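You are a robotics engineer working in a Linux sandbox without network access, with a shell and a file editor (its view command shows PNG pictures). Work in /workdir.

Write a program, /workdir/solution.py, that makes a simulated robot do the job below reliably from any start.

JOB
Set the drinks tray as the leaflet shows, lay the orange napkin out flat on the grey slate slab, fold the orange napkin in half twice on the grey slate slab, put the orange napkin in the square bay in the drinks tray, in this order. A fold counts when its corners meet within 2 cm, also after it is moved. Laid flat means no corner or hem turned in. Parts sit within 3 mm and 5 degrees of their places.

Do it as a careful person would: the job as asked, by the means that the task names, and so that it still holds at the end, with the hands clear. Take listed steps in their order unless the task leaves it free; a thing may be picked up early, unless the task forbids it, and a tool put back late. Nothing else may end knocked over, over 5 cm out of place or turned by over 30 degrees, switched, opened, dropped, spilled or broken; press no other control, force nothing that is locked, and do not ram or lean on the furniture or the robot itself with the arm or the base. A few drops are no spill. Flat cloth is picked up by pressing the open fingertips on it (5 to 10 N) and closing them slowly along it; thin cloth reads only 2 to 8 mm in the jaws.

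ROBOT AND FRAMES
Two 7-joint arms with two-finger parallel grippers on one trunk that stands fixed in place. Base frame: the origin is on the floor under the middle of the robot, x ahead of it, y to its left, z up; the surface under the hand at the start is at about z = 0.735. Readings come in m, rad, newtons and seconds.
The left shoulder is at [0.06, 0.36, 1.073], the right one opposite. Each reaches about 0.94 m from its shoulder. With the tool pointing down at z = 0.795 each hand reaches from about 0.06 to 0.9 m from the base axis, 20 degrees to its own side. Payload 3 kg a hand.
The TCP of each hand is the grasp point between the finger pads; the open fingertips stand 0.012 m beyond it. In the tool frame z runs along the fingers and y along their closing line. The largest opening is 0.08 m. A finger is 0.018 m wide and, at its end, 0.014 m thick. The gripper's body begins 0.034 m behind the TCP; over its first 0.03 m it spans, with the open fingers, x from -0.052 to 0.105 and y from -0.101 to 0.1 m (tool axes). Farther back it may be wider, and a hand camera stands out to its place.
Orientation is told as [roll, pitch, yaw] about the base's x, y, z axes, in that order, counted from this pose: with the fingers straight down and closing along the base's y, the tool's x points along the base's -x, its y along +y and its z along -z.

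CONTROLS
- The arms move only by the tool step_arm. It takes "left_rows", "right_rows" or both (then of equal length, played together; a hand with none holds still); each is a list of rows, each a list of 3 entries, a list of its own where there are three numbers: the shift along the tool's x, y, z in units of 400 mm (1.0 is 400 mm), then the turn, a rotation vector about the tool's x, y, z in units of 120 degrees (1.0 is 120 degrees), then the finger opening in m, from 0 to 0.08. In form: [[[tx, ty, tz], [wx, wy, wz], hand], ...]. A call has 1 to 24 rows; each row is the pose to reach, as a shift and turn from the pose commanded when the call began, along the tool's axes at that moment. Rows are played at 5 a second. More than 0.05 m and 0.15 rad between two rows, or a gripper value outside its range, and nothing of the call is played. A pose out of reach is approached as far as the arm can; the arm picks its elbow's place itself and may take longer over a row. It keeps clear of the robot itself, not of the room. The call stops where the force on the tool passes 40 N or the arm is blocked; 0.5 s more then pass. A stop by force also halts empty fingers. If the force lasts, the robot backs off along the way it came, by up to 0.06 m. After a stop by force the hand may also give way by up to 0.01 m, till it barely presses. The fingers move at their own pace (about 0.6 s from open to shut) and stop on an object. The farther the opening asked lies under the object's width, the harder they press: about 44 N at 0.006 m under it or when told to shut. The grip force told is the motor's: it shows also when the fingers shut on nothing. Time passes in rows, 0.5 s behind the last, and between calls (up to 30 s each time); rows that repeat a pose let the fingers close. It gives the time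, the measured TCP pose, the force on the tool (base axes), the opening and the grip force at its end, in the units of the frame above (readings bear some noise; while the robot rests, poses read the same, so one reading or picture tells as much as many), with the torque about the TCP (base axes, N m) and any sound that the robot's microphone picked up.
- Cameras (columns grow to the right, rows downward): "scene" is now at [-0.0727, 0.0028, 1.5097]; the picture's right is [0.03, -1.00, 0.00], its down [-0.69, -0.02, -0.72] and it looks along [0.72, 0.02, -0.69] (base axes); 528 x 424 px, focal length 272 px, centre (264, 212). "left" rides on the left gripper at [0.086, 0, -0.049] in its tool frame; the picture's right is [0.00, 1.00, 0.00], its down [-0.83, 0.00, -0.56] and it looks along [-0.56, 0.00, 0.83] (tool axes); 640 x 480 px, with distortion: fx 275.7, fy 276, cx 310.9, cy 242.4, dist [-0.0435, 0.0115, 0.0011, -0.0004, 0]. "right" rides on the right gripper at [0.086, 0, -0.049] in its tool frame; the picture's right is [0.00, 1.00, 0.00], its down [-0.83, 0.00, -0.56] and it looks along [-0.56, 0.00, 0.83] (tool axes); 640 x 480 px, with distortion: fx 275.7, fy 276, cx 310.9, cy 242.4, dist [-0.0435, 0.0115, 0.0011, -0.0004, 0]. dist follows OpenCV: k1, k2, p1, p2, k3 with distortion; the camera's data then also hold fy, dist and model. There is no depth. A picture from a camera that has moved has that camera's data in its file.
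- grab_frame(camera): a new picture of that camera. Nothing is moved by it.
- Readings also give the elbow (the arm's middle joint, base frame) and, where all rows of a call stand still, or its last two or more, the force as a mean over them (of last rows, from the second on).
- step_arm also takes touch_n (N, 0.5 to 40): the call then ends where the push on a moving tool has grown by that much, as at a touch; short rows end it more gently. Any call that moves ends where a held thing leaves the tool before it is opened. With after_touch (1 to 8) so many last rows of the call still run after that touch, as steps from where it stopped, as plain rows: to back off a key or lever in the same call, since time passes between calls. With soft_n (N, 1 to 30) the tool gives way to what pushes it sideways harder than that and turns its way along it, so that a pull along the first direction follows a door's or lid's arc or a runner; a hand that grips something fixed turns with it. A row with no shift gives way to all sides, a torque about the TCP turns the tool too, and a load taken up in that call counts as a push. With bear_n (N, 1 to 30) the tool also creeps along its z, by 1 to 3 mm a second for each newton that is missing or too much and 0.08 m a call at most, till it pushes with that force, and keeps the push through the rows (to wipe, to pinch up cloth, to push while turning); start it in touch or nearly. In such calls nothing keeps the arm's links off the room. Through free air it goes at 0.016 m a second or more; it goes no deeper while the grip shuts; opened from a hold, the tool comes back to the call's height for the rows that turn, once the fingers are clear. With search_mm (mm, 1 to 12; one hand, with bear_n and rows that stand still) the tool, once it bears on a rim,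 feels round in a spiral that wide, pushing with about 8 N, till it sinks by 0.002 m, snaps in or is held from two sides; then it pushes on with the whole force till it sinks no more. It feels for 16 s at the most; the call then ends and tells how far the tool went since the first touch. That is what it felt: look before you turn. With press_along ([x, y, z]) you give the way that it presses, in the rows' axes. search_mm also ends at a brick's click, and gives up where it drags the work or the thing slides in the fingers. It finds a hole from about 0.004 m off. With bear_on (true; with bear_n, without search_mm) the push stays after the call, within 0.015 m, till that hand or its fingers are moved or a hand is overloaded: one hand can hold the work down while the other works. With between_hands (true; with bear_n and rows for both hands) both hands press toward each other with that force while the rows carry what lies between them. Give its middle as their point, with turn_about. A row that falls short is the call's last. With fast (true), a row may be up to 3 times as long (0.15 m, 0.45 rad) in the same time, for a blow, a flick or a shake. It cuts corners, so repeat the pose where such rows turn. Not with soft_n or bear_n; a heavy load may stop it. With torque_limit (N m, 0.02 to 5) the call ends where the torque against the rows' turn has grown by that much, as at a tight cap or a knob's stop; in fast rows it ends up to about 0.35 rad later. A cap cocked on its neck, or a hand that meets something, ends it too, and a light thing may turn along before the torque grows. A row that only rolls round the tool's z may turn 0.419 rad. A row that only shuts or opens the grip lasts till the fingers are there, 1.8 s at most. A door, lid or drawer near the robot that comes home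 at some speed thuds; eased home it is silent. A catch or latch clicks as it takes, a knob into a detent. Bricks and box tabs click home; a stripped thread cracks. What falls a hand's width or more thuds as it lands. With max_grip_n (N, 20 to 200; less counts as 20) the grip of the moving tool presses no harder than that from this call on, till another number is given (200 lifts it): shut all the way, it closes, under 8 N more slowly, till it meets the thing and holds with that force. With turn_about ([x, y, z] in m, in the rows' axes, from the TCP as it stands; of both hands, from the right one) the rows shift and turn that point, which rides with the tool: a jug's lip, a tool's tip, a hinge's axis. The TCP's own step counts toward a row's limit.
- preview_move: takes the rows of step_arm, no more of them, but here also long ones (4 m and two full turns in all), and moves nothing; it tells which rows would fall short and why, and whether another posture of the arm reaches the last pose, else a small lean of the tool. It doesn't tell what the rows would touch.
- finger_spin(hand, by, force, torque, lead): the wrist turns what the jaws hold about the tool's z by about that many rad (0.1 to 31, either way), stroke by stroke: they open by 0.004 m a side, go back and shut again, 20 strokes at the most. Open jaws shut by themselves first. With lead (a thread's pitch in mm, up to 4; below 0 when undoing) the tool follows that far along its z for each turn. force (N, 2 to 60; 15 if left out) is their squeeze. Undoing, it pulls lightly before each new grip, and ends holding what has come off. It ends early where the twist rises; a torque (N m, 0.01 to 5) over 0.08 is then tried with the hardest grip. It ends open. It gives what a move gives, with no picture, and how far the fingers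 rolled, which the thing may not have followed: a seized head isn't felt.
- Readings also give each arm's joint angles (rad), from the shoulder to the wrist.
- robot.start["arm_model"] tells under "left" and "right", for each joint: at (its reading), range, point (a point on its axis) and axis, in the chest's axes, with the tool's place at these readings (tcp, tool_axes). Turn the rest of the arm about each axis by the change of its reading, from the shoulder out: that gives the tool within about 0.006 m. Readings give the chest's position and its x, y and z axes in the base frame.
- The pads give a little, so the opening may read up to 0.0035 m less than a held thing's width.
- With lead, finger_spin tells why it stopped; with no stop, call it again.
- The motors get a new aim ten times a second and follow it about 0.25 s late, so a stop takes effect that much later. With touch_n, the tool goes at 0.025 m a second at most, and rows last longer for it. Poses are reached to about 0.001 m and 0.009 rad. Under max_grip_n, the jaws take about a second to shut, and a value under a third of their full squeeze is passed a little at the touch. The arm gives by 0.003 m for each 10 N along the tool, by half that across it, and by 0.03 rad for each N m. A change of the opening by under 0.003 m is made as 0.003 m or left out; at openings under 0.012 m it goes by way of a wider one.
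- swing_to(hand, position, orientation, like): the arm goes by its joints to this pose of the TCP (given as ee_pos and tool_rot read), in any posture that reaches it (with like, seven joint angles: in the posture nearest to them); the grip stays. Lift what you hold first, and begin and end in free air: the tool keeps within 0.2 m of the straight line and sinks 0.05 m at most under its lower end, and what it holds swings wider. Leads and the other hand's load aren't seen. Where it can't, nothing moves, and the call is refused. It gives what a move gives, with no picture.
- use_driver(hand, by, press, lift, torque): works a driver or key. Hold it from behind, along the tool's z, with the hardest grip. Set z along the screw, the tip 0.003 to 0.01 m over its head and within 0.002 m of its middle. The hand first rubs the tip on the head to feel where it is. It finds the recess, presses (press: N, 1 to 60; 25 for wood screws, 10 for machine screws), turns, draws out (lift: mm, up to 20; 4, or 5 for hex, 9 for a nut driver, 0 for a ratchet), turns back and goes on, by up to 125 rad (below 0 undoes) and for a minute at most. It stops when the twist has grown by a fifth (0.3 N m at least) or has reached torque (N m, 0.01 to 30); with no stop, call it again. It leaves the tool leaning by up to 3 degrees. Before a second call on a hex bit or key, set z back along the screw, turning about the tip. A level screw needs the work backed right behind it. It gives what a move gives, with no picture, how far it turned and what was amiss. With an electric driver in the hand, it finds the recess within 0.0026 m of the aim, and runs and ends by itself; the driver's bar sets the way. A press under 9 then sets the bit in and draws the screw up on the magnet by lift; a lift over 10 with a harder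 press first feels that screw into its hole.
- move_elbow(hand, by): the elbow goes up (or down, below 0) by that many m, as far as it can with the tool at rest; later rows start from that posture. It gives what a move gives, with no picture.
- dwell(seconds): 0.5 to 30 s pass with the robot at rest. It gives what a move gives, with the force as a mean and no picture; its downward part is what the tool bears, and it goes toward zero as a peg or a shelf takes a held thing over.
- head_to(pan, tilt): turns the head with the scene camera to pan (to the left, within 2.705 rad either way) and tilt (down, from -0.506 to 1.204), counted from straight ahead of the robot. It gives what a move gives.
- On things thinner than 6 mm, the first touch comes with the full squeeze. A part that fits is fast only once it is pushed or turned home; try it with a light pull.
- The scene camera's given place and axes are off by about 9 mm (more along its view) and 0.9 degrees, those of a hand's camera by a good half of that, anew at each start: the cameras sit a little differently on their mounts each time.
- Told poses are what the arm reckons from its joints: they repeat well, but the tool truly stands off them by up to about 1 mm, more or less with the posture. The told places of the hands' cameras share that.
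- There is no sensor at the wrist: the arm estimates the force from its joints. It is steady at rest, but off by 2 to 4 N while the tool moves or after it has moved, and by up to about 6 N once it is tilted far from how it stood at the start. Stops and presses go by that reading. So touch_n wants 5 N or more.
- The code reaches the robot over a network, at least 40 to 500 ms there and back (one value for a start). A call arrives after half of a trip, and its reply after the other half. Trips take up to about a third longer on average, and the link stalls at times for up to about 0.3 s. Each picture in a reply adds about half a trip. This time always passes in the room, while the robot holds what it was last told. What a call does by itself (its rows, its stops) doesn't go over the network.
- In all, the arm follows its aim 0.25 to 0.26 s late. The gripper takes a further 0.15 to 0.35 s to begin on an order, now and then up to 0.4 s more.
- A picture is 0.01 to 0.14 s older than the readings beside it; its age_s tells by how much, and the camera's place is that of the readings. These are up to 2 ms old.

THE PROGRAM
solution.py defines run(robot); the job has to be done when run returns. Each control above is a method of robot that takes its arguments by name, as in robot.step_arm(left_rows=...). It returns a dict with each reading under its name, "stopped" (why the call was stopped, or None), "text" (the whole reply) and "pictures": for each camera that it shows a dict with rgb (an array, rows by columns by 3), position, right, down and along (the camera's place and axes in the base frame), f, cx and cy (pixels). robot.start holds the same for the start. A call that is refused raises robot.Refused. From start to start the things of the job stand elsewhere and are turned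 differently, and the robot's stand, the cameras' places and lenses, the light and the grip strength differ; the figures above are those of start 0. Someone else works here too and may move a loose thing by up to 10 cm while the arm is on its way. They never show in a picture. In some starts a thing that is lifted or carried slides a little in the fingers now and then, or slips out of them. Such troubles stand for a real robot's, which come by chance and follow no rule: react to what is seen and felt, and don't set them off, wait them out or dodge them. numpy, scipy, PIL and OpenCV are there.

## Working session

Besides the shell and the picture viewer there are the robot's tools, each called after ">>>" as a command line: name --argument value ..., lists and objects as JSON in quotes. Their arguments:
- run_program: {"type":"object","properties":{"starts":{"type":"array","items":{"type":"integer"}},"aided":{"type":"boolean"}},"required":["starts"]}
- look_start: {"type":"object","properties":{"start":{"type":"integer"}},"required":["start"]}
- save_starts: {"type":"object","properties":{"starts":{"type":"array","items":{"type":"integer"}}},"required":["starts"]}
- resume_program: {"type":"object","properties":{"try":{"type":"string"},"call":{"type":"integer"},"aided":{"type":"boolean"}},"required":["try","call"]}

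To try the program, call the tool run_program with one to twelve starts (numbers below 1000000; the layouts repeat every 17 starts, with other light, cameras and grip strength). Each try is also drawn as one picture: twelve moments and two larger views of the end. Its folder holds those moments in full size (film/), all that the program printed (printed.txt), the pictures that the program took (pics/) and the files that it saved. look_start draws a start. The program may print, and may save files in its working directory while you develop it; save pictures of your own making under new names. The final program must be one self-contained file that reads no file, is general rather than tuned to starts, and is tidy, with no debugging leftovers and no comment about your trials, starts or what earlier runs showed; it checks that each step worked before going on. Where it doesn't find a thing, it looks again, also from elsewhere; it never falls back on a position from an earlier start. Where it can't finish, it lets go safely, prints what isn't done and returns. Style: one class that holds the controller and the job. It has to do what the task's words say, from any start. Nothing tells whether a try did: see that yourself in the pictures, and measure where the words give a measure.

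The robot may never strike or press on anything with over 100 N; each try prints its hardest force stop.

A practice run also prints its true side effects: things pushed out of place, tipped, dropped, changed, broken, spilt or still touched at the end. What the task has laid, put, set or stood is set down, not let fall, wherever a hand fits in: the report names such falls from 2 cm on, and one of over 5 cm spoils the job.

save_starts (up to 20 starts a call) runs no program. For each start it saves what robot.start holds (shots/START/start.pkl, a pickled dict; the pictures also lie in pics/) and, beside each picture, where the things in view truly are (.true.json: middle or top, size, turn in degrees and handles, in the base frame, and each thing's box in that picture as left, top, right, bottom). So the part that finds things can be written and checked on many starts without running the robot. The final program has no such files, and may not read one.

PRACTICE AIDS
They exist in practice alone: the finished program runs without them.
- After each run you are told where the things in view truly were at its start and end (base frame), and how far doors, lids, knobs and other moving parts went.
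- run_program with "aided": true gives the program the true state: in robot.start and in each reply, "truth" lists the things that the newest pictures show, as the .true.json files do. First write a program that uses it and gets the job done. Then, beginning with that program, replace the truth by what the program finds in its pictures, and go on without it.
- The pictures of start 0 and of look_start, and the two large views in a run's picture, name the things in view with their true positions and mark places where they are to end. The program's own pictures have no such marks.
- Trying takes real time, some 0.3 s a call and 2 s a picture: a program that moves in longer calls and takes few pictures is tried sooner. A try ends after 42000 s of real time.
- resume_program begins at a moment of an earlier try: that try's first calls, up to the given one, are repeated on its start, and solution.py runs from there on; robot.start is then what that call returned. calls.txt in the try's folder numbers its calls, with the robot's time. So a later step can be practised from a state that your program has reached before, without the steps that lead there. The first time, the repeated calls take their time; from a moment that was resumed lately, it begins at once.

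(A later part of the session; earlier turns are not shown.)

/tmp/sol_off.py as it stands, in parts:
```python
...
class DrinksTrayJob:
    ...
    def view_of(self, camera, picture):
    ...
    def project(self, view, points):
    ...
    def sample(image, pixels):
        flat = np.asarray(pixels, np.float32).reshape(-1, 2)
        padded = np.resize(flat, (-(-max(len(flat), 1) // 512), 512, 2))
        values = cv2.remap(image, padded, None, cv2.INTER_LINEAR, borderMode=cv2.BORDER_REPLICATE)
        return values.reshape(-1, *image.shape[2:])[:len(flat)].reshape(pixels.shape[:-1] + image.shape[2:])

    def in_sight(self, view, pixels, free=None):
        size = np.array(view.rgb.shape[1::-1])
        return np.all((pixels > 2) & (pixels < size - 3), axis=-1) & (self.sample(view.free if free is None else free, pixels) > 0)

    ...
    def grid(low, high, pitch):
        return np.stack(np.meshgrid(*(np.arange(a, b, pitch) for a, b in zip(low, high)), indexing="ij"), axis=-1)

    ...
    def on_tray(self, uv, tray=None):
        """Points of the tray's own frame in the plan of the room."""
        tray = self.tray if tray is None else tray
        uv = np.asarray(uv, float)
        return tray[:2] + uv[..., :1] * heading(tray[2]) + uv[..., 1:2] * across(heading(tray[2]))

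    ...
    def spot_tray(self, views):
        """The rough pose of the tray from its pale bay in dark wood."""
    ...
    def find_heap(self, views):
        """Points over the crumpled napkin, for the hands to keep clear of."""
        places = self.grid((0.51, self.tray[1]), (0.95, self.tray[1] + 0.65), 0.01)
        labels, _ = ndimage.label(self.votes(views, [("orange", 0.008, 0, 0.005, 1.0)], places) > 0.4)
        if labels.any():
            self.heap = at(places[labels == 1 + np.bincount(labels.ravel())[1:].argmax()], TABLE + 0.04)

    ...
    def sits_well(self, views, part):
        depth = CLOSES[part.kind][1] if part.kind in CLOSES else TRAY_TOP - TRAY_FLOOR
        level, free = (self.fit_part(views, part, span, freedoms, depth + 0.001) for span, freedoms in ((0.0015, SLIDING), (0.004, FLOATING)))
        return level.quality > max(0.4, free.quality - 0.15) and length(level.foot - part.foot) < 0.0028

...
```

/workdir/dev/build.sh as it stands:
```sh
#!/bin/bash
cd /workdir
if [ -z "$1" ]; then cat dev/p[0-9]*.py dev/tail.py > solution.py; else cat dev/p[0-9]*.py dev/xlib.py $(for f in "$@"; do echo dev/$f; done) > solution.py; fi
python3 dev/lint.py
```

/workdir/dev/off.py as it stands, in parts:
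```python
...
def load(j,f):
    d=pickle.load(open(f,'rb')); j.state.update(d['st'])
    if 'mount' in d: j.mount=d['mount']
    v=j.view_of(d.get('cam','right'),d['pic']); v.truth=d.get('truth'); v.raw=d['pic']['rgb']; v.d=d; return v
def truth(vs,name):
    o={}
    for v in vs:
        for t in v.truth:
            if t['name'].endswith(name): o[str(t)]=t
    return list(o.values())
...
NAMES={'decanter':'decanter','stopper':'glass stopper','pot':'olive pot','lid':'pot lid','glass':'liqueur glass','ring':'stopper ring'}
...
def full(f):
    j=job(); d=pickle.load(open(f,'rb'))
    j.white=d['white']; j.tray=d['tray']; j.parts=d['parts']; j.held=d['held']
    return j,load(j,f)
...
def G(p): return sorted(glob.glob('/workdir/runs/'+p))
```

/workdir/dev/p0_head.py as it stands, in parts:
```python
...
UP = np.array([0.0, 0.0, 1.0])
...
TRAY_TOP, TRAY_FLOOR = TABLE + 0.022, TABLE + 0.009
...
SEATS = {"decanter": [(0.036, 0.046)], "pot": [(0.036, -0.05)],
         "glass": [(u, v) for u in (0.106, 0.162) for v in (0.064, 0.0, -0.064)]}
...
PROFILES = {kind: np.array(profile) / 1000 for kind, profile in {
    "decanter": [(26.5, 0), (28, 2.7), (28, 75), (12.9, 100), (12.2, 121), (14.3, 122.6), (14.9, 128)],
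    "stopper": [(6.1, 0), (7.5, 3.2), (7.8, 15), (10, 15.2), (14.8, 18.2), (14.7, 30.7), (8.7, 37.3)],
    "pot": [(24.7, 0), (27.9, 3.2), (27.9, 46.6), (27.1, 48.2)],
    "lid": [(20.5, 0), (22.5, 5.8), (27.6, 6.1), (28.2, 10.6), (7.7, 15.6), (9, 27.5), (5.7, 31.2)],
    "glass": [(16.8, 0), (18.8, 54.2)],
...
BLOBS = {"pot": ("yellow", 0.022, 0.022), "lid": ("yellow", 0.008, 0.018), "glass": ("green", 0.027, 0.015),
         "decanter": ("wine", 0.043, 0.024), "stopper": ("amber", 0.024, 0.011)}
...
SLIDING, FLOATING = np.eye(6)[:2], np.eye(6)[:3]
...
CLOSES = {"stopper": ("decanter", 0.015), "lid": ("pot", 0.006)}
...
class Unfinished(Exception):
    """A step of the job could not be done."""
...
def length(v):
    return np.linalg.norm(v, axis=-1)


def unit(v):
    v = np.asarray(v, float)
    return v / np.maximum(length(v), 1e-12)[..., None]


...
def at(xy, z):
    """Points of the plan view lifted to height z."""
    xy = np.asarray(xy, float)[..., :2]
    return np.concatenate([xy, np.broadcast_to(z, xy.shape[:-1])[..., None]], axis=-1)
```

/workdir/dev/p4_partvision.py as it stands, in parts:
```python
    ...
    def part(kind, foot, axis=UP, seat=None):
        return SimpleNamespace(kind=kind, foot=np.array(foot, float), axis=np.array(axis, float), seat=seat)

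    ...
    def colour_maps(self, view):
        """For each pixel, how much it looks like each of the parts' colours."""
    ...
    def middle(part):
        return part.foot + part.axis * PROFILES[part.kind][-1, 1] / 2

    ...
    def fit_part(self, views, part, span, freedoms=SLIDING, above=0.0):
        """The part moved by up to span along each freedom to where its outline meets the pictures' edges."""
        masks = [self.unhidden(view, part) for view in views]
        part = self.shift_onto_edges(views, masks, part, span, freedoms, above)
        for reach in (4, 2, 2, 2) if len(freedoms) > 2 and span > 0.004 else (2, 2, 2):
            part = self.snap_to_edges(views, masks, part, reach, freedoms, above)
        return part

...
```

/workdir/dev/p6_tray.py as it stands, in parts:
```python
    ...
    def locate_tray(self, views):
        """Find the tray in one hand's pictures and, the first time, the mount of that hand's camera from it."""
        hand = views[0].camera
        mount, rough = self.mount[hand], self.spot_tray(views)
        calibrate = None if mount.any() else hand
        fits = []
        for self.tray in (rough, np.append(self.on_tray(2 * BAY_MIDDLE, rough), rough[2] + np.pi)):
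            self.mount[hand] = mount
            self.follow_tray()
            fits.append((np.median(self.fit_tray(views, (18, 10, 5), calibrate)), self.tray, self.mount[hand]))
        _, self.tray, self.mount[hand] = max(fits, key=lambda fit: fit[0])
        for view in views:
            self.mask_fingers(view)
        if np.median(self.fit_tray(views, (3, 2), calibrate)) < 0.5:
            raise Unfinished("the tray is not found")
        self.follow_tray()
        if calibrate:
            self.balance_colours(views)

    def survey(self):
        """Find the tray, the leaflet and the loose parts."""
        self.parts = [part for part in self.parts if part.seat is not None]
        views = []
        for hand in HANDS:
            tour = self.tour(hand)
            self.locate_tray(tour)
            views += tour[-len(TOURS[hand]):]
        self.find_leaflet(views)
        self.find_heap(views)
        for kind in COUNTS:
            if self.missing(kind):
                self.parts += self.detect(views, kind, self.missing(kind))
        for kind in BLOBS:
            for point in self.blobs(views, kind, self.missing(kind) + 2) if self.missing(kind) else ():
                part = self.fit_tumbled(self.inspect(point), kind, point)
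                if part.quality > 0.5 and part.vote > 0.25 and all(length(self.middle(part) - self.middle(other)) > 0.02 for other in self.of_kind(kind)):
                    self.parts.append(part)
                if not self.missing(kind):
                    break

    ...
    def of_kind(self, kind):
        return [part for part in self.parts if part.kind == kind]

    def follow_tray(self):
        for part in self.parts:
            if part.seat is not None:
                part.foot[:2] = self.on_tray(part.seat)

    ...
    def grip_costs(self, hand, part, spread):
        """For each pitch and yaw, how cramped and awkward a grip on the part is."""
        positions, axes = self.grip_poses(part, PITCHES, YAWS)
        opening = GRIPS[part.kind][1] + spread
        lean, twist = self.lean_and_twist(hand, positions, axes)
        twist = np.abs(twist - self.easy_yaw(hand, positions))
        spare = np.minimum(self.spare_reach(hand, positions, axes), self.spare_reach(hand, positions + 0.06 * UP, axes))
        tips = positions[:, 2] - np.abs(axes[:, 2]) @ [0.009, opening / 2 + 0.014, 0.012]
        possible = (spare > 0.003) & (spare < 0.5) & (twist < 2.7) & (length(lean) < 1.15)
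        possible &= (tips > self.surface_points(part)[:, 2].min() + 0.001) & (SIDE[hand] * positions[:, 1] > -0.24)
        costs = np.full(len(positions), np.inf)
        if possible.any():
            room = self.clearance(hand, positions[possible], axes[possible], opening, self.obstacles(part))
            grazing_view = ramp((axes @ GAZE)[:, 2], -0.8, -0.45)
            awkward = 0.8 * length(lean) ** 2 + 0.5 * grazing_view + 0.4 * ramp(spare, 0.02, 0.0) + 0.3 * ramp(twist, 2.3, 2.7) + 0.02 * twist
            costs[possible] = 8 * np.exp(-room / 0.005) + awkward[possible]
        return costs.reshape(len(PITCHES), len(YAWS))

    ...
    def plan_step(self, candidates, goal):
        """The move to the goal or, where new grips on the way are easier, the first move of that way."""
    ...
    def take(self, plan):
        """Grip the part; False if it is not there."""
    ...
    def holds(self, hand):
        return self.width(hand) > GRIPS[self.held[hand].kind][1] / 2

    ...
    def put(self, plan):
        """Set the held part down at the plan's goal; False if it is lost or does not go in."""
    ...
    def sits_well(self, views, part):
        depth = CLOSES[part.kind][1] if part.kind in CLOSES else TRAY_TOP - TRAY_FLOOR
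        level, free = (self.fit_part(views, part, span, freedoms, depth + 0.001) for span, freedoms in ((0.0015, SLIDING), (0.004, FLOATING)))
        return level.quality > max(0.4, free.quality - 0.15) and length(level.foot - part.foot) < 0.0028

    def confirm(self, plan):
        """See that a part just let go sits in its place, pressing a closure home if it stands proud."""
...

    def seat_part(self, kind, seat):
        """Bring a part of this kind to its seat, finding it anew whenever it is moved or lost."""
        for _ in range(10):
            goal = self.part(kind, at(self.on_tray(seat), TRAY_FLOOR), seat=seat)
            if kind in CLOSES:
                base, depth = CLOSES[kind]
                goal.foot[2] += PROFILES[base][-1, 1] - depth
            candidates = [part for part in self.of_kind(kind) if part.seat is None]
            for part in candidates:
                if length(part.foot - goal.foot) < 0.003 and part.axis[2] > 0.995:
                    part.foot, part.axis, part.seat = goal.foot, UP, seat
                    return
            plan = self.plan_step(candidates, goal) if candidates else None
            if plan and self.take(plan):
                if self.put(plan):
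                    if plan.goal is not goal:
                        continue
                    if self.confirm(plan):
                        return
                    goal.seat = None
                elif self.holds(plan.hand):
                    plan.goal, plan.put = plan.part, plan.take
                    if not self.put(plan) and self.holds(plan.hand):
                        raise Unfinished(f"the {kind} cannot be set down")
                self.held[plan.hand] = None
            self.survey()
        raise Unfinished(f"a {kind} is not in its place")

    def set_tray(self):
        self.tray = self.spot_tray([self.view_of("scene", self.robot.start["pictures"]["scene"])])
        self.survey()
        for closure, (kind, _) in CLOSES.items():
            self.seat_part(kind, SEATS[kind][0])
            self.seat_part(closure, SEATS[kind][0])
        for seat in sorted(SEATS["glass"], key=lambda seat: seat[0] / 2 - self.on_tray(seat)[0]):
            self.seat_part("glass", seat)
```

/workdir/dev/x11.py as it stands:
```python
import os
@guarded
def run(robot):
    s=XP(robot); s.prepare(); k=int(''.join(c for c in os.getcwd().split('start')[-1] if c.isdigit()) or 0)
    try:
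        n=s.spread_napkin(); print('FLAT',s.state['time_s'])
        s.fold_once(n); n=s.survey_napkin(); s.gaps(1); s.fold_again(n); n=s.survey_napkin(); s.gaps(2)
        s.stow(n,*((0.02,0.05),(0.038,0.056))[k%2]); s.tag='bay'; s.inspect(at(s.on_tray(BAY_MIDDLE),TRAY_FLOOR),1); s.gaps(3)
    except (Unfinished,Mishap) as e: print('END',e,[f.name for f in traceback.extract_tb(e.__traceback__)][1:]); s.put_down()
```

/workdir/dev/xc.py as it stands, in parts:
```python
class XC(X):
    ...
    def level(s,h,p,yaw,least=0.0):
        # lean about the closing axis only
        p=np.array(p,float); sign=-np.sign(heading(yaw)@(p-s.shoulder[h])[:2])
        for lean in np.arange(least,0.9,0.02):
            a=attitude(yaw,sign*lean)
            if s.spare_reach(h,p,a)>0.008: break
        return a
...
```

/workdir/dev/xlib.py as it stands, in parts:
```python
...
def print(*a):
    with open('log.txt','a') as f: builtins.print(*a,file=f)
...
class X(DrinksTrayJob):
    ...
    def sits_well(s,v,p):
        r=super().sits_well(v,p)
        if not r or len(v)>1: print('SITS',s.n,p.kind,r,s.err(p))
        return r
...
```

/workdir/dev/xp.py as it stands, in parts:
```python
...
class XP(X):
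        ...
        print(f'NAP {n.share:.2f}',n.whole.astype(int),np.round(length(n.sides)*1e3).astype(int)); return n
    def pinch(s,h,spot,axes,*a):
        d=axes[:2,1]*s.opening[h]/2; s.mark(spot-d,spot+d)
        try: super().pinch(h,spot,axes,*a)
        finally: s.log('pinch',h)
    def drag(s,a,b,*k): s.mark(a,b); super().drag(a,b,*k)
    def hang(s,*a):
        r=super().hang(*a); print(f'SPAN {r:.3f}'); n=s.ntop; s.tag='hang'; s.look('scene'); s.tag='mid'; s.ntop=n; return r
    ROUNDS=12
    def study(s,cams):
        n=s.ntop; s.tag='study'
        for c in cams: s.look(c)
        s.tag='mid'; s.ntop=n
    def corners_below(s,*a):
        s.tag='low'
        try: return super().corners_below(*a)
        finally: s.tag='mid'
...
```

```bash
cd /workdir && sed -n '1,212p' dev/p4_partvision.py; cat dev/lg.sh; grep -n "PLAN\|SURVEY\|SITS\|TUMB\|SLID\|take False\|put False" runs/019_start6/log.txt | cut -c1-130
```

```text
    # --------------------------------------------------------- seeing the parts

    @staticmethod
    def part(kind, foot, axis=UP, seat=None):
        return SimpleNamespace(kind=kind, foot=np.array(foot, float), axis=np.array(axis, float), seat=seat)

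    @staticmethod
    def to_room(part, local):
        """Points of a part's own frame (z along its axis) in the room."""
        return part.foot + local @ rotation(swing(UP, part.axis)).T

    def paint_part(self, view, canvas, part, value, grow=0.0):
        circle = heading(np.linspace(0, 2 * np.pi, 24, endpoint=False))
        hoops = self.to_room(part, np.array([at((r + grow) * circle, z) for r, z in PROFILES[part.kind]]))
        origin, axes = self.frame(view)
        if ((hoops - origin) @ axes[:, 2]).min() > 0.01:
            for k in range(len(hoops) - 1):
                self.paint(view, canvas, hoops[k:k + 2].reshape(-1, 3), value)

    def unhidden(self, view, subject=None):
        """The pixels where no hand and no known part stands in front of the subject (the tray if there is none)."""
        free, eye = view.free.copy(), self.frame(view)[0]
        for part in self.parts:
            if subject is None:
                self.paint_part(view, free, part, 0, 0.002)
            elif part is not subject and length((part.foot - subject.foot)[:2]) > 0.02:
                if length((part.foot - eye)[:2]) < length((subject.foot - eye)[:2]):
                    self.paint_part(view, free, part, 0, 0.002)
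        return free

    def colour_maps(self, view):
        """For each pixel, how much it looks like each of the parts' colours."""
        if not hasattr(view, "maps"):
            red, yellow, light = self.tones(view)
            view.maps = {
                "green": ramp(0.2 * yellow - red, 0.0, 0.15) * ramp(yellow, 0.08, 0.25),
                "yellow": ramp(red, -0.12, -0.02) * np.maximum(ramp(yellow - 2.3 * red, 0.05, 0.2), ramp(yellow - 1.5 * red, 0.2, 0.5)) * ramp(light, -1.3, -0.8),
                "amber": ramp(yellow - 0.6 * red, 0.3, 0.55) * ramp(red - 0.12 * yellow, 0.08, 0.2) * ramp(light, -0.9, -0.5),
                "dark": ramp(-light, 0.55, 0.95),
                "orange": np.maximum(ramp(red, 0.5, 0.62), ramp(red - yellow, 0.18, 0.3)) * ramp(light, -0.7, -0.45),
                "wine": ramp(red - 0.8 * yellow, 0.12, 0.02) * np.maximum(ramp(-light, 0.5, 0.9), 0.6 * ramp(red, 0.15, 0.08)) * ramp(red, -0.3, -0.12),
                "walnut": ramp(red - 0.8 * yellow, 0.04, 0.14) * ramp(-light, 0.35, 0.75)}
        return view.maps

    def votes(self, views, marks, places):
        """How well these marks round each place account for the colours in the views."""
        score, pitch = np.zeros(places.shape[:2]), length(places[0, 1] - places[0, 0])
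        for colour, height, inner, outer, weight in marks:
            total, count = np.zeros_like(score), np.zeros_like(score)
            for view in views:
                pixels = self.project(view, at(places, TABLE + height))
                seen = self.in_sight(view, pixels)
                total += seen * np.sqrt(self.sample(self.colour_maps(view)[colour], pixels))
                count += seen
            shared = (total / np.maximum(count, 1)) ** 2
            reach = int(outer / pitch) + 1
            radius = pitch * length(self.grid((-reach, -reach), (reach + 1, reach + 1), 1))
            band = ((radius >= inner) & (radius <= outer)).astype(float)
            known = np.minimum(count, min(len(views), 2)) / min(len(views), 2)
            score += weight * cv2.filter2D(shared * known, -1, band / band.sum(), borderType=cv2.BORDER_CONSTANT)
        return score

    def outline(self, view, part):
        """Points on the part's outline in its own frame, their pixels and their outward normals there."""
        axes = self.to_room(part, np.eye(3)) - part.foot
        eye = axes @ (self.frame(view)[0] - part.foot)
        spacing = 2.5 * length(eye) / view.focal[0]
        points, tangents = [], []
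        for profile in filter(np.any, (PROFILES[part.kind], INSIDES.get(part.kind))):
            spots, ways = [], []
            for r, z in profile:
                circle = heading(np.arange(0, 2 * np.pi, spacing / r))
                spots.append(at(r * circle, z))
                ways.append(at(across(circle), 0.0))
            for (r0, z0), (r1, z1) in zip(profile[:-1], profile[1:]):
                grazing = (r0 + (r1 - r0) / (z1 - z0) * (eye[2] - z0)) / max(length(eye[:2]), 1e-6)
                for side in (-1, 1) if abs(grazing) < 1 else ():
                    out = heading(bearing(eye) + side * np.arccos(grazing))
                    low, way = at(r0 * out, z0), at((r1 - r0) * out, z1 - z0)
                    count = int(length(np.cross(way, unit(eye))) / spacing)
                    spots.append(low + (np.arange(count)[:, None] + 0.5) / max(count, 1) * way)
                    ways.append(np.tile(unit(way), (count, 1)))
            spots, ways = np.concatenate(spots), np.concatenate(ways)
            levels = np.union1d(profile[:, 1], np.arange(profile[0, 1], profile[-1, 1], 0.001))
            share = (levels - eye[2]) / (spots[:, 2:] - eye[2] + 1e-9)
            passing = length(eye[:2] + share[..., None] * (spots[:, None, :2] - eye[:2]))
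            clear = np.max(np.interp(levels, profile[:, 1], profile[:, 0]) - passing, axis=1) < 0.0001
            points.append(spots[clear])
            tangents.append(ways[clear])
        points, tangents = np.concatenate(points), np.concatenate(tangents)
        pixels, ahead, outside = (self.project(view, self.to_room(part, p))
                                  for p in (points, points + 0.001 * tangents, points * [1.05, 1.05, 1]))
        normals = across(unit(ahead - pixels))
        return points, pixels, normals * np.sign(np.sum(normals * (outside - pixels), axis=1))[:, None]

    def shifted(self, part, freedoms, amounts):
        change = np.asarray(amounts) @ freedoms
        return self.part(part.kind, part.foot + change[:3], unit(part.axis + change[3:]))

    @staticmethod
    def middle(part):
        return part.foot + part.axis * PROFILES[part.kind][-1, 1] / 2

    @staticmethod
    def pivoting(part, centre, about):
        """The freedom to turn about a line, scaled to the way made 4 cm from it."""
        return np.append(np.cross(about, part.foot - centre), np.cross(about, part.axis)) / 0.04

    def outline_terms(self, view, free, part, freedoms, above):
        points, pixels, normals = self.outline(view, part)
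        keep = self.in_sight(view, pixels, free) & (points[:, 2] >= above)
        points, pixels, normals = points[keep], pixels[keep], normals[keep]
        nudged = [self.project(view, self.to_room(self.shifted(part, freedoms, 1e-4 * e), points)) for e in np.eye(len(freedoms))]
        return pixels, normals, np.sum((nudged - pixels) * normals, axis=-1).T / 1e-4

    def shift_onto_edges(self, views, masks, part, span, freedoms, above=0.0):
        """The best of a grid of moves by up to span along each freedom."""
        steps = np.linspace(-span, span, 21 if len(freedoms) < 3 else 13)
        trials = np.array(list(itertools.product(steps, repeat=len(freedoms))))
        merit, count = -1e-3 * length(trials), 20
        for view, free in zip(views, masks):
            pixels, normals, slopes = self.outline_terms(view, free, part, freedoms, above)
            if len(pixels):
                moves = np.round(2 * slopes @ trials.T).astype(int)
                most = np.abs(moves).max() + 4
                strength = self.edge_strength(view, pixels, normals, np.arange(-most, most + 1) / 2)
                strength = ndimage.maximum_filter1d(strength, 1 + int(2 * np.median(length(slopes)) * (steps[1] - steps[0])), axis=1)
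                merit += np.take_along_axis(strength / (strength + 12.0), moves + most, axis=1).sum(axis=0)
                count += len(pixels)
        part = self.shifted(part, freedoms, trials[merit.argmax()])
        part.quality = merit.max() / count
        return part

    def snap_to_edges(self, views, masks, part, reach, freedoms, above=0.0):
        """One least-squares step toward the edges within reach; the quality is the share of the outline on an edge."""
        normal, pull, agree = np.eye(len(freedoms)) / 0.002 ** 2, np.zeros(len(freedoms)), np.zeros(0)
        for view, free in zip(views, masks):
            pixels, normals, slopes = self.outline_terms(view, free, part, freedoms, above)
            if len(pixels):
                found, clear = self.find_edges(view, pixels, normals, reach, free=free)
                gaps = np.sum((found - pixels) * normals, axis=1)
                weights = clear / (1 + (gaps / (0.35 * reach)) ** 2)
                normal += slopes.T @ (slopes * weights[:, None])
                pull += slopes.T @ (weights * gaps)
                agree = np.append(agree, (np.abs(gaps) < 1.3) & (clear > 0.1))
        part = self.shifted(part, freedoms, np.linalg.solve(normal, pull))
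        part.quality = agree.sum() / max(len(agree), 20)
        return part

    def fit_part(self, views, part, span, freedoms=SLIDING, above=0.0):
        """The part moved by up to span along each freedom to where its outline meets the pictures' edges."""
        masks = [self.unhidden(view, part) for view in views]
        part = self.shift_onto_edges(views, masks, part, span, freedoms, above)
        for reach in (4, 2, 2, 2) if len(freedoms) > 2 and span > 0.004 else (2, 2, 2):
            part = self.snap_to_edges(views, masks, part, reach, freedoms, above)
        return part

    def fit_tumbled(self, views, kind, centre):
        """The part that best fits the pictures with its blob near this point, whichever way it points."""
        colour, height, radius = BLOBS[kind]
        masks = [self.unhidden(view, self.part(kind, centre)) for view in views]
        axes = np.concatenate([at(np.sin(tilt) * heading(np.arange(0, 6.28, step)), np.cos(tilt)) for tilt, step in np.radians(TUMBLES)])
        rough = [self.shift_onto_edges(views, masks, self.part(kind, centre - height * axis, axis), 0.006 + radius / 3, FLOATING) for axis in axes]
        fits = []
        for part in sorted(rough, key=lambda part: -part.quality)[:20]:
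            for reach in (6, 4, 4, 3, 2, 2, 2):
                tilts = [self.pivoting(part, self.middle(part), about) for about in rotation(swing(UP, part.axis)).T[:2]]
                part = self.snap_to_edges(views, masks, part, reach, np.vstack([FLOATING, tilts]))
            blob = part.foot + height * part.axis + 0.8 * radius * axes
            part.vote = np.mean([self.sample(self.colour_maps(view)[colour], self.project(view, blob)) for view in views])
            fits.append(part)
        return max(fits, key=lambda part: part.quality + 0.2 * part.vote)

    def search_area(self):
        return self.grid((0.46, self.tray[1] - 0.56), (1.08, self.tray[1] + 0.42), 0.003)

    def detect(self, views, kind, count):
        """Up to count parts of this kind that stand on the table, away from the known ones."""
        places = self.search_area()
        score = self.votes(views, MARKS[kind], places)
        score[np.all(np.abs(self.in_tray(places)) < TRAY_HALF + 0.008, axis=-1)] = 0
        radius = PROFILES[kind][:, 0].max()
        for other in self.parts:
            if {kind, other.kind} != {"stopper", "ring"}:
                score[length(places - other.foot[:2]) < radius + PROFILES[other.kind][:, 0].max() - 0.006] = 0
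        found = []
        while len(found) < count + 2 and score.max() > 0.2:
            best = np.unravel_index(score.argmax(), score.shape)
            part = self.fit_part(views, self.part(kind, at(places[best], TABLE)), 0.007)
            part.vote = score[best]
            found.append(part)
            score[length(places - places[best]) < 1.7 * radius] = 0
        found = [part for part in found if part.quality > 0.55 and part.vote > 0.45]
        return sorted(found, key=lambda part: -part.vote * part.quality)[:count]

    def blobs(self, views, kind, count):
        """The likeliest points for a part of this kind in any pose, away from the known parts."""
        colour, _, radius = BLOBS[kind]
        places, heights = self.search_area(), radius + np.array([0.003, 0.014, 0.025])
        far = PROFILES[kind].max() / 2 + 0.018
        score = np.array([self.votes(views, [(colour, z, 0, radius, 1.0), (colour, z, far, far + 0.01, -1.0)], places) for z in heights])
        for point in self.leaflet[self.leaflet[:, 2] <= TABLE]:
            score[:, (places[..., 0] > point[0]) & (np.abs(places[..., 1] - point[1]) < 0.01)] = 0
        for other in self.parts:
            score[:, length(places - self.middle(other)[:2]) < PROFILES[other.kind][:, 0].max() + (0.012 if other.kind != "ring" else -1)] = 0
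        found = []
        while len(found) < count and score.max() > 0.1:
            level, *best = np.unravel_index(score.argmax(), score.shape)
            found.append(at(places[tuple(best)], TABLE + heights[level]))
            score[:, length(places - found[-1][:2]) < far] = 0
        return found

#!/bin/bash
# unusual lines of a run's log
for r in "$@"; do echo "== $r"; grep -v "changed by as\|^   tray\|^   fit\|take True\|^PLAN.*cost [0-3]\.[0-9].*\]  [0-9]\|put True \[ *-\?[012]\.[0-9]\? \+-\?[012]\.[0-9]\? \+-\?[012]\.[0-9]\? *\]" runs/$r/log.txt | sed 's/stopped in row/row/; s/ hand out of reach, approached as far as the arm can//' | cut -c1-${W:-215}; done
7:SURVEY 69.3 [0.7847 0.025  1.4575] pot(0.66,-0.31)0.77 lid(0.57,-0.29)0.69 gla(0.61,0.06)0.75 gla(0.60,0.16)0.74 gla(0.57,-0.04)
8:PLAN decanter right cost 1.1 [ 10. 150. 158.] [ 0.8669 -0.2549  0.735 ] [0.7431 0.0659 0.744 ]  69.3
22:PLAN stopper right cost 2.4 [ 12. 120. 158.] [ 0.6764 -0.2274  0.735 ] [0.7435 0.0659 0.857 ]  98.5
41:PLAN pot right cost 1.0 [ 0. 60. 60.] [ 0.6585 -0.3099  0.735 ] [ 0.72   -0.1152  0.744 ] RELAY [0. 0. 1.] 138.3
50:SLID 30 pot [-0.0683 -0.     -0.4623] [-0.  -0.8 -0.2]
53:PLAN pot left cost 2.6 [ 12. 150. 142.] [ 0.72   -0.1152  0.744 ] [0.8387 0.0549 0.744 ]  163.8
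67:PLAN lid right cost 1.0 [ 0. 45. 53.] [ 0.5737 -0.2883  0.735 ] [ 0.72   -0.1139  0.744 ] RELAY [0. 0. 1.] 197.0
78:PLAN lid left cost 1.8 [ 18. 158. 142.] [ 0.72   -0.1139  0.744 ] [0.839  0.0562 0.7862]  230.3
84: put False [118.  166.2  43.8] 254.5 281.0 [0.7204, -0.1128, 0.884] [-0.004, 0.311, 2.749] [2.4, -2.5, -1.2] 0.0 26.7 stopped i
91:TUMBLED 56 lid [ 0.712 -0.109  0.756] [0.0202 0.0299 0.9993] q 0.89 v 0.80 [ 0.2 -0.7  1. ] tilt 2 0 5
92:SURVEY 322.0 [0.7848 0.025  1.4573] dec(0.74,0.07)0.00 sto(0.74,0.07)0.00 pot(0.84,0.06)0.00 gla(0.61,0.06)0.74 gla(0.54,0.06)0
93:PLAN lid left cost 1.7 [ 18. 158. 142.] [ 0.7209 -0.1112  0.7434] [0.8385 0.0551 0.7862]  322.0
107:PLAN glass left cost 1.8 [  18. -135. -150.] [ 0.587  -0.1923  0.735 ] [0.8607 0.1238 0.744 ]  359.8
121:PLAN glass left cost 1.7 [  18. -128. -135.] [ 0.613  -0.1322  0.735 ] [0.867  0.1795 0.744 ]  393.8
135:PLAN glass left cost 1.4 [  -5.  -98. -128.] [0.5971 0.1605 0.735 ] [0.797  0.1311 0.744 ]  426.1
137: take False 436.6 483.0 [0.5969, 0.1608, 0.8186] [0.007, -0.087, -1.705] [2.8, -0.5, 0.4] 0.0532 0.1  []
144:SURVEY 485.7 [0.7848 0.0249 1.4569] dec(0.74,0.07)0.00 sto(0.74,0.07)0.00 pot(0.84,0.06)0.00 lid(0.84,0.06)0.00 gla(0.86,0.12)
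145:PLAN glass left cost 1.4 [  -5.  -90. -128.] [0.6393 0.2128 0.735 ] [0.7968 0.1303 0.744 ]  485.7
159:PLAN glass left cost 1.1 [  0. -82. -60.] [ 0.5687 -0.0432  0.735 ] [0.8033 0.1865 0.744 ]  524.3
173:PLAN glass left cost 1.7 [20. 30. 45.] [0.6073 0.055  0.735 ] [0.7335 0.1379 0.744 ]  552.6
187:PLAN glass left cost 1.1 [ -2. -75. -60.] [0.537  0.0573 0.735 ] [0.7393 0.1941 0.744 ]  578.4
```

```bash
cd /workdir && python3 - <<'E'
p='/workdir/dev/p4_partvision.py'; s=open(p).read()
s=s.replace('''    def fit_tumbled(self, views, kind, centre):
        """The part that best fits the pictures with its blob near this point, whichever way it points."""
        colour, height, radius = BLOBS[kind]
''','''    def colour_vote(self, views, part):
        """How much of the part's colour the pictures show where it is taken to be."""
        colour, height, radius = BLOBS[part.kind]
        ball = part.foot + height * part.axis + 0.8 * radius * unit(self.grid((-2, -2, -2), (3, 3, 3), 1).reshape(-1, 3))
        votes = np.concatenate([self.sample(self.colour_maps(view)[colour], pixels)[self.in_sight(view, pixels)]
                                for view in views for pixels in [self.project(view, ball)]])
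        return votes.sum() / max(len(votes), 1)

    def fit_tumbled(self, views, kind, centre):
        """The part that best fits the pictures with its blob near this point, whichever way it points."""
        _, height, radius = BLOBS[kind]
''').replace('''            blob = part.foot + height * part.axis + 0.8 * radius * axes
            part.vote = np.mean([self.sample(self.colour_maps(view)[colour], self.project(view, blob)) for view in views])
''','''            part.vote = self.colour_vote(views, part)
''')
open(p,'w').write(s)
E
cat > /tmp/e.py <<'E'
exec(open('/workdir/dev/off.py').read())
import collections
A=collections.defaultdict(list); B=collections.defaultdict(list)
for r in G('019_*')+G('018_*')+G('009_*')+G('008_*'):
    fs=sorted(glob.glob(r+'/*.pkl')); last=0; sv=[]
    for f in fs:
        n=os.path.basename(f)[3:]
        if n.startswith('sv'): sv.append(f); continue
        if len(sv)>=11:
            d=pickle.load(open(sv[0],'rb'))
            if any(p.seat is not None for p in d['parts']):
                j,_=full(sv[10]); vs=[load(j,g) for g in sv[:11]]
                for p in j.parts:
                    if p.seat is None: continue
                    T=truth(vs,NAMES[p.kind]); e=min([length(j.middle(p)-t['centre']) for t in T],default=-1)
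                    dep=CLOSES[p.kind][1] if p.kind in CLOSES else 0.013
                    B[p.kind,e<0.006].append((round(j.fit_part(vs,p,0.0015,SLIDING,dep+.001).quality,2),round(float(j.colour_vote(vs,p)),2),j.sits_well(vs,p)))
        sv=[]
        if not n.startswith('p'): continue
        d=pickle.load(open(f,'rb'))
        if any(d['held'].values()): last=0; continue
        if last: continue
        last=1; j,v=full(f); p=j.parts[-1]
        T=truth([v],NAMES[p.kind]); e=min([length(j.middle(p)-t['centre']) for t in T],default=9)
        A[p.kind,e<0.006].append(round(float(j.colour_vote([v],p)),2))
for k in sorted(A): print(k,len(A[k]),sorted(A[k])[:8])
for k in sorted(B): b=np.array(B[k],float); print(k,len(b),b.min(0),b.mean(0),b.max(0))
E
time python3 /tmp/e.py
```

```text
('decanter', np.False_) 2 [0.02, 0.71]
('decanter', np.True_) 11 [0.47, 0.62, 0.77, 0.86, 0.86, 0.97, 0.97, 0.98]
('glass', np.False_) 1 [0.22]
('glass', np.True_) 65 [0.94, 0.95, 0.95, 0.96, 0.96, 0.96, 0.96, 0.97]
('lid', np.False_) 1 [0.99]
('lid', np.True_) 12 [0.51, 0.63, 0.65, 0.7, 0.7, 0.7, 0.72, 0.73]
('pot', np.False_) 1 [0.99]
('pot', np.True_) 11 [0.27, 0.34, 0.45, 0.47, 0.52, 0.53, 0.54, 0.56]
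('stopper', np.False_) 2 [0.0, 0.33]
('stopper', np.True_) 11 [0.02, 0.06, 0.47, 0.68, 0.68, 0.7, 0.7, 0.74]
('decanter', np.False_) 8 [0.27 0.04 0.  ] [0.3    0.3813 0.    ] [0.33 0.79 0.  ]
('decanter', np.True_) 6 [0.51 0.77 1.  ] [0.6283 0.8383 1.    ] [0.68 0.92 1.  ]
('glass', np.False_) 4 [0.34 0.43 0.  ] [0.365  0.4325 0.    ] [0.38 0.44 0.  ]
('glass', np.True_) 4 [0.68 0.72 1.  ] [0.71 0.92 1.  ] [0.73 0.99 1.  ]
('lid', np.False_) 4 [0.26 0.89 0.  ] [0.2925 0.905  0.    ] [0.31 0.91 0.  ]
('lid', np.True_) 1 [0.89 0.76 1.  ] [0.89 0.76 1.  ] [0.89 0.76 1.  ]
('pot', np.False_) 4 [0.35 0.89 0.  ] [0.3675 0.9    0.    ] [0.38 0.91 0.  ]
('pot', np.True_) 4 [0.28 0.74 0.  ] [0.635  0.8225 0.75  ] [0.92 0.9  1.  ]
('stopper', np.False_) 4 [0.33 0.04 0.  ] [0.3425 0.0425 0.    ] [0.35 0.05 0.  ]
('stopper', np.True_) 6 [0.56 0.55 1.  ] [0.825  0.8033 1.    ] [0.92 0.86 1.  ]
real	0m44.188s
user	0m38.852s
sys	0m1.037s
```

```bash
cd /workdir && python3 - <<'E'
p='/workdir/dev/p6_tray.py'; s=open(p).read()
if 'def empty_seat' not in s:
    s=s.replace('''        """Find the tray, the leaflet and the loose parts."""''','''        """Find the tray, the leaflet and the loose parts, and see that the others still sit in their places."""''')
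    s=s.replace('''        self.find_heap(views)
''','''        self.find_heap(views)
        self.parts = [part for part in self.parts if self.sits_well(views, part)]
''')
    s=s.replace('''                if part.quality > 0.5 and part.vote > 0.25 and all(length(self.middle(part) - self.middle(other)) > 0.02 for other in self.of_kind(kind)):
''','''                least = 0.33 if np.any(length((self.heap - point)[:, :2]) < 0.02) else 0.15
                new = all(length(self.middle(part) - self.middle(other)) > 0.02 for other in self.of_kind(kind))
                if new and part.quality > 0.5 and part.quality * part.vote > least:
''')
    s=s.replace("(length(lean) < 1.15)","(length(lean) < 1.3)")
    s=s.replace('''        return level.quality > max(0.4, free.quality - 0.15) and length(level.foot - part.foot) < 0.0028
''','''        in_place = level.quality > max(0.4, free.quality - 0.15) and length(level.foot - part.foot) < 0.0028
        return in_place and self.colour_vote(views, part) > 0.25
''')
    a=s.index('    def seat_part')
    s=s[:a]+'''    def seat_part(self, kind, seat):
        """Bring a part of this kind to its seat; False if it is not found, is lost or does not sit well."""
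        for _ in range(5):
            goal = self.part(kind, at(self.on_tray(seat), TRAY_FLOOR), seat=seat)
            if kind in CLOSES:
                base, depth = CLOSES[kind]
                goal.foot[2] += PROFILES[base][-1, 1] - depth
            candidates = [part for part in self.of_kind(kind) if part.seat is None]
            for part in candidates:
                if length(part.foot - goal.foot) < 0.003 and part.axis[2] > 0.995:
                    part.foot, part.axis, part.seat = goal.foot, UP, seat
                    return True
            plan = self.plan_step(candidates, goal) if candidates else None
            if not plan or not self.take(plan):
                return False
            if not self.put(plan):
                self.put_back(plan)
                return False
            if plan.goal is goal:
                return self.confirm(plan)
        return False

    def put_back(self, plan):
        """Return a part that would not go in to where it was taken from."""
        plan.goal, plan.put = plan.part, plan.take
        if self.holds(plan.hand) and not self.put(plan) and self.holds(plan.hand):
            raise Unfinished(f"the {plan.part.kind} cannot be set down")
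        self.held[plan.hand] = None

    def empty_seats(self):
        """The kinds of part that the tray still lacks, each with its seat, in the leaflet's order."""
        order = [(kind, SEATS[base][0]) for closure, (base, _) in CLOSES.items() for kind in (base, closure)]
        order += [("glass", seat) for seat in sorted(SEATS["glass"], key=lambda seat: seat[0] / 2 - self.on_tray(seat)[0])]
        return [(kind, seat) for kind, seat in order if all(part.seat != seat for part in self.of_kind(kind))]

    def set_tray(self):
        """Fill the seats, taking stock anew after anything unforeseen and at the end."""
        self.tray = self.spot_tray([self.view_of("scene", self.robot.start["pictures"]["scene"])])
        self.survey()
        for _ in range(10):
            for kind, seat in self.empty_seats():
                if not self.seat_part(kind, seat):
                    break
            self.survey()
            if not self.empty_seats():
                return
        raise Unfinished("the tray lacks its " + ", ".join(kind for kind, _ in self.empty_seats()))
'''
    s=s.replace('''        self.follow_tray()
        return self.sits_well(views, part)
''','''        self.follow_tray()
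        if not self.sits_well(views, part):
            part.seat = None
        return part.seat is not None
''')
    open(p,'w').write(s)
p='/workdir/dev/xlib.py'; s=open(p).read()
s=s.replace("if not r or len(v)>1: print('SITS'","if not r or len(v)==2: print('SITS'"); open(p,'w').write(s)
E
cat > /tmp/e.py <<'E'
exec(open('/workdir/dev/off.py').read())
j,v=full(G('019_start6/*sv.pkl')[-1]); print(j.empty_seats()); j,v=full(G('019_start6/*start.pkl')[-1]); print(j.empty_seats(), np.any(length((j.heap - UP)[:, :2]) < 0.02))
E
python3 /tmp/e.py; sed -n '/def survey/,/def missing/p' dev/p6_tray.py; dev/build.sh xp.py x11.py && H=3 python3 dev/mock.py runs/019_start3/{070top,074mid,076top}.pkl; grep -c CRASH /tmp/mock/log.txt
```

```text
[('glass', (0.106, 0.0)), ('glass', (0.162, 0.0)), ('glass', (0.106, 0.064)), ('glass', (0.162, 0.064))]
[] False
    def survey(self):
        """Find the tray, the leaflet and the loose parts, and see that the others still sit in their places."""
        self.parts = [part for part in self.parts if part.seat is not None]
        views = []
        for hand in HANDS:
            tour = self.tour(hand)
            self.locate_tray(tour)
            views += tour[-len(TOURS[hand]):]
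        self.find_leaflet(views)
        self.find_heap(views)
        self.parts = [part for part in self.parts if self.sits_well(views, part)]
        for kind in COUNTS:
            if self.missing(kind):
                self.parts += self.detect(views, kind, self.missing(kind))
        for kind in BLOBS:
            for point in self.blobs(views, kind, self.missing(kind) + 2) if self.missing(kind) else ():
                part = self.fit_tumbled(self.inspect(point), kind, point)
                least = 0.33 if np.any(length((self.heap - point)[:, :2]) < 0.02) else 0.15
                new = all(length(self.middle(part) - self.middle(other)) > 0.02 for other in self.of_kind(kind))
                if new and part.quality > 0.5 and part.quality * part.vote > least:
                    self.parts.append(part)
                if not self.missing(kind):
                    break

    def missing(self, kind):
UNUSED {'rays'}
INIT [0.54   0.1461 0.898  0.4781] [0.719  0.3276] 7.4
NAP 0.36 [0 0 0 1] [132 159 129 113]
MISHAP no corner of the napkin came within the right hand's reach ['open_out', 'trail'] 47.3
ok 267 calls 981 s
0
```

```bash
cd /workdir && sed -i 's/ROUNDS=12/ROUNDS=10/' dev/xp.py && dev/build.sh xp.py x11.py
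```

```text
UNUSED {'rays'}
```

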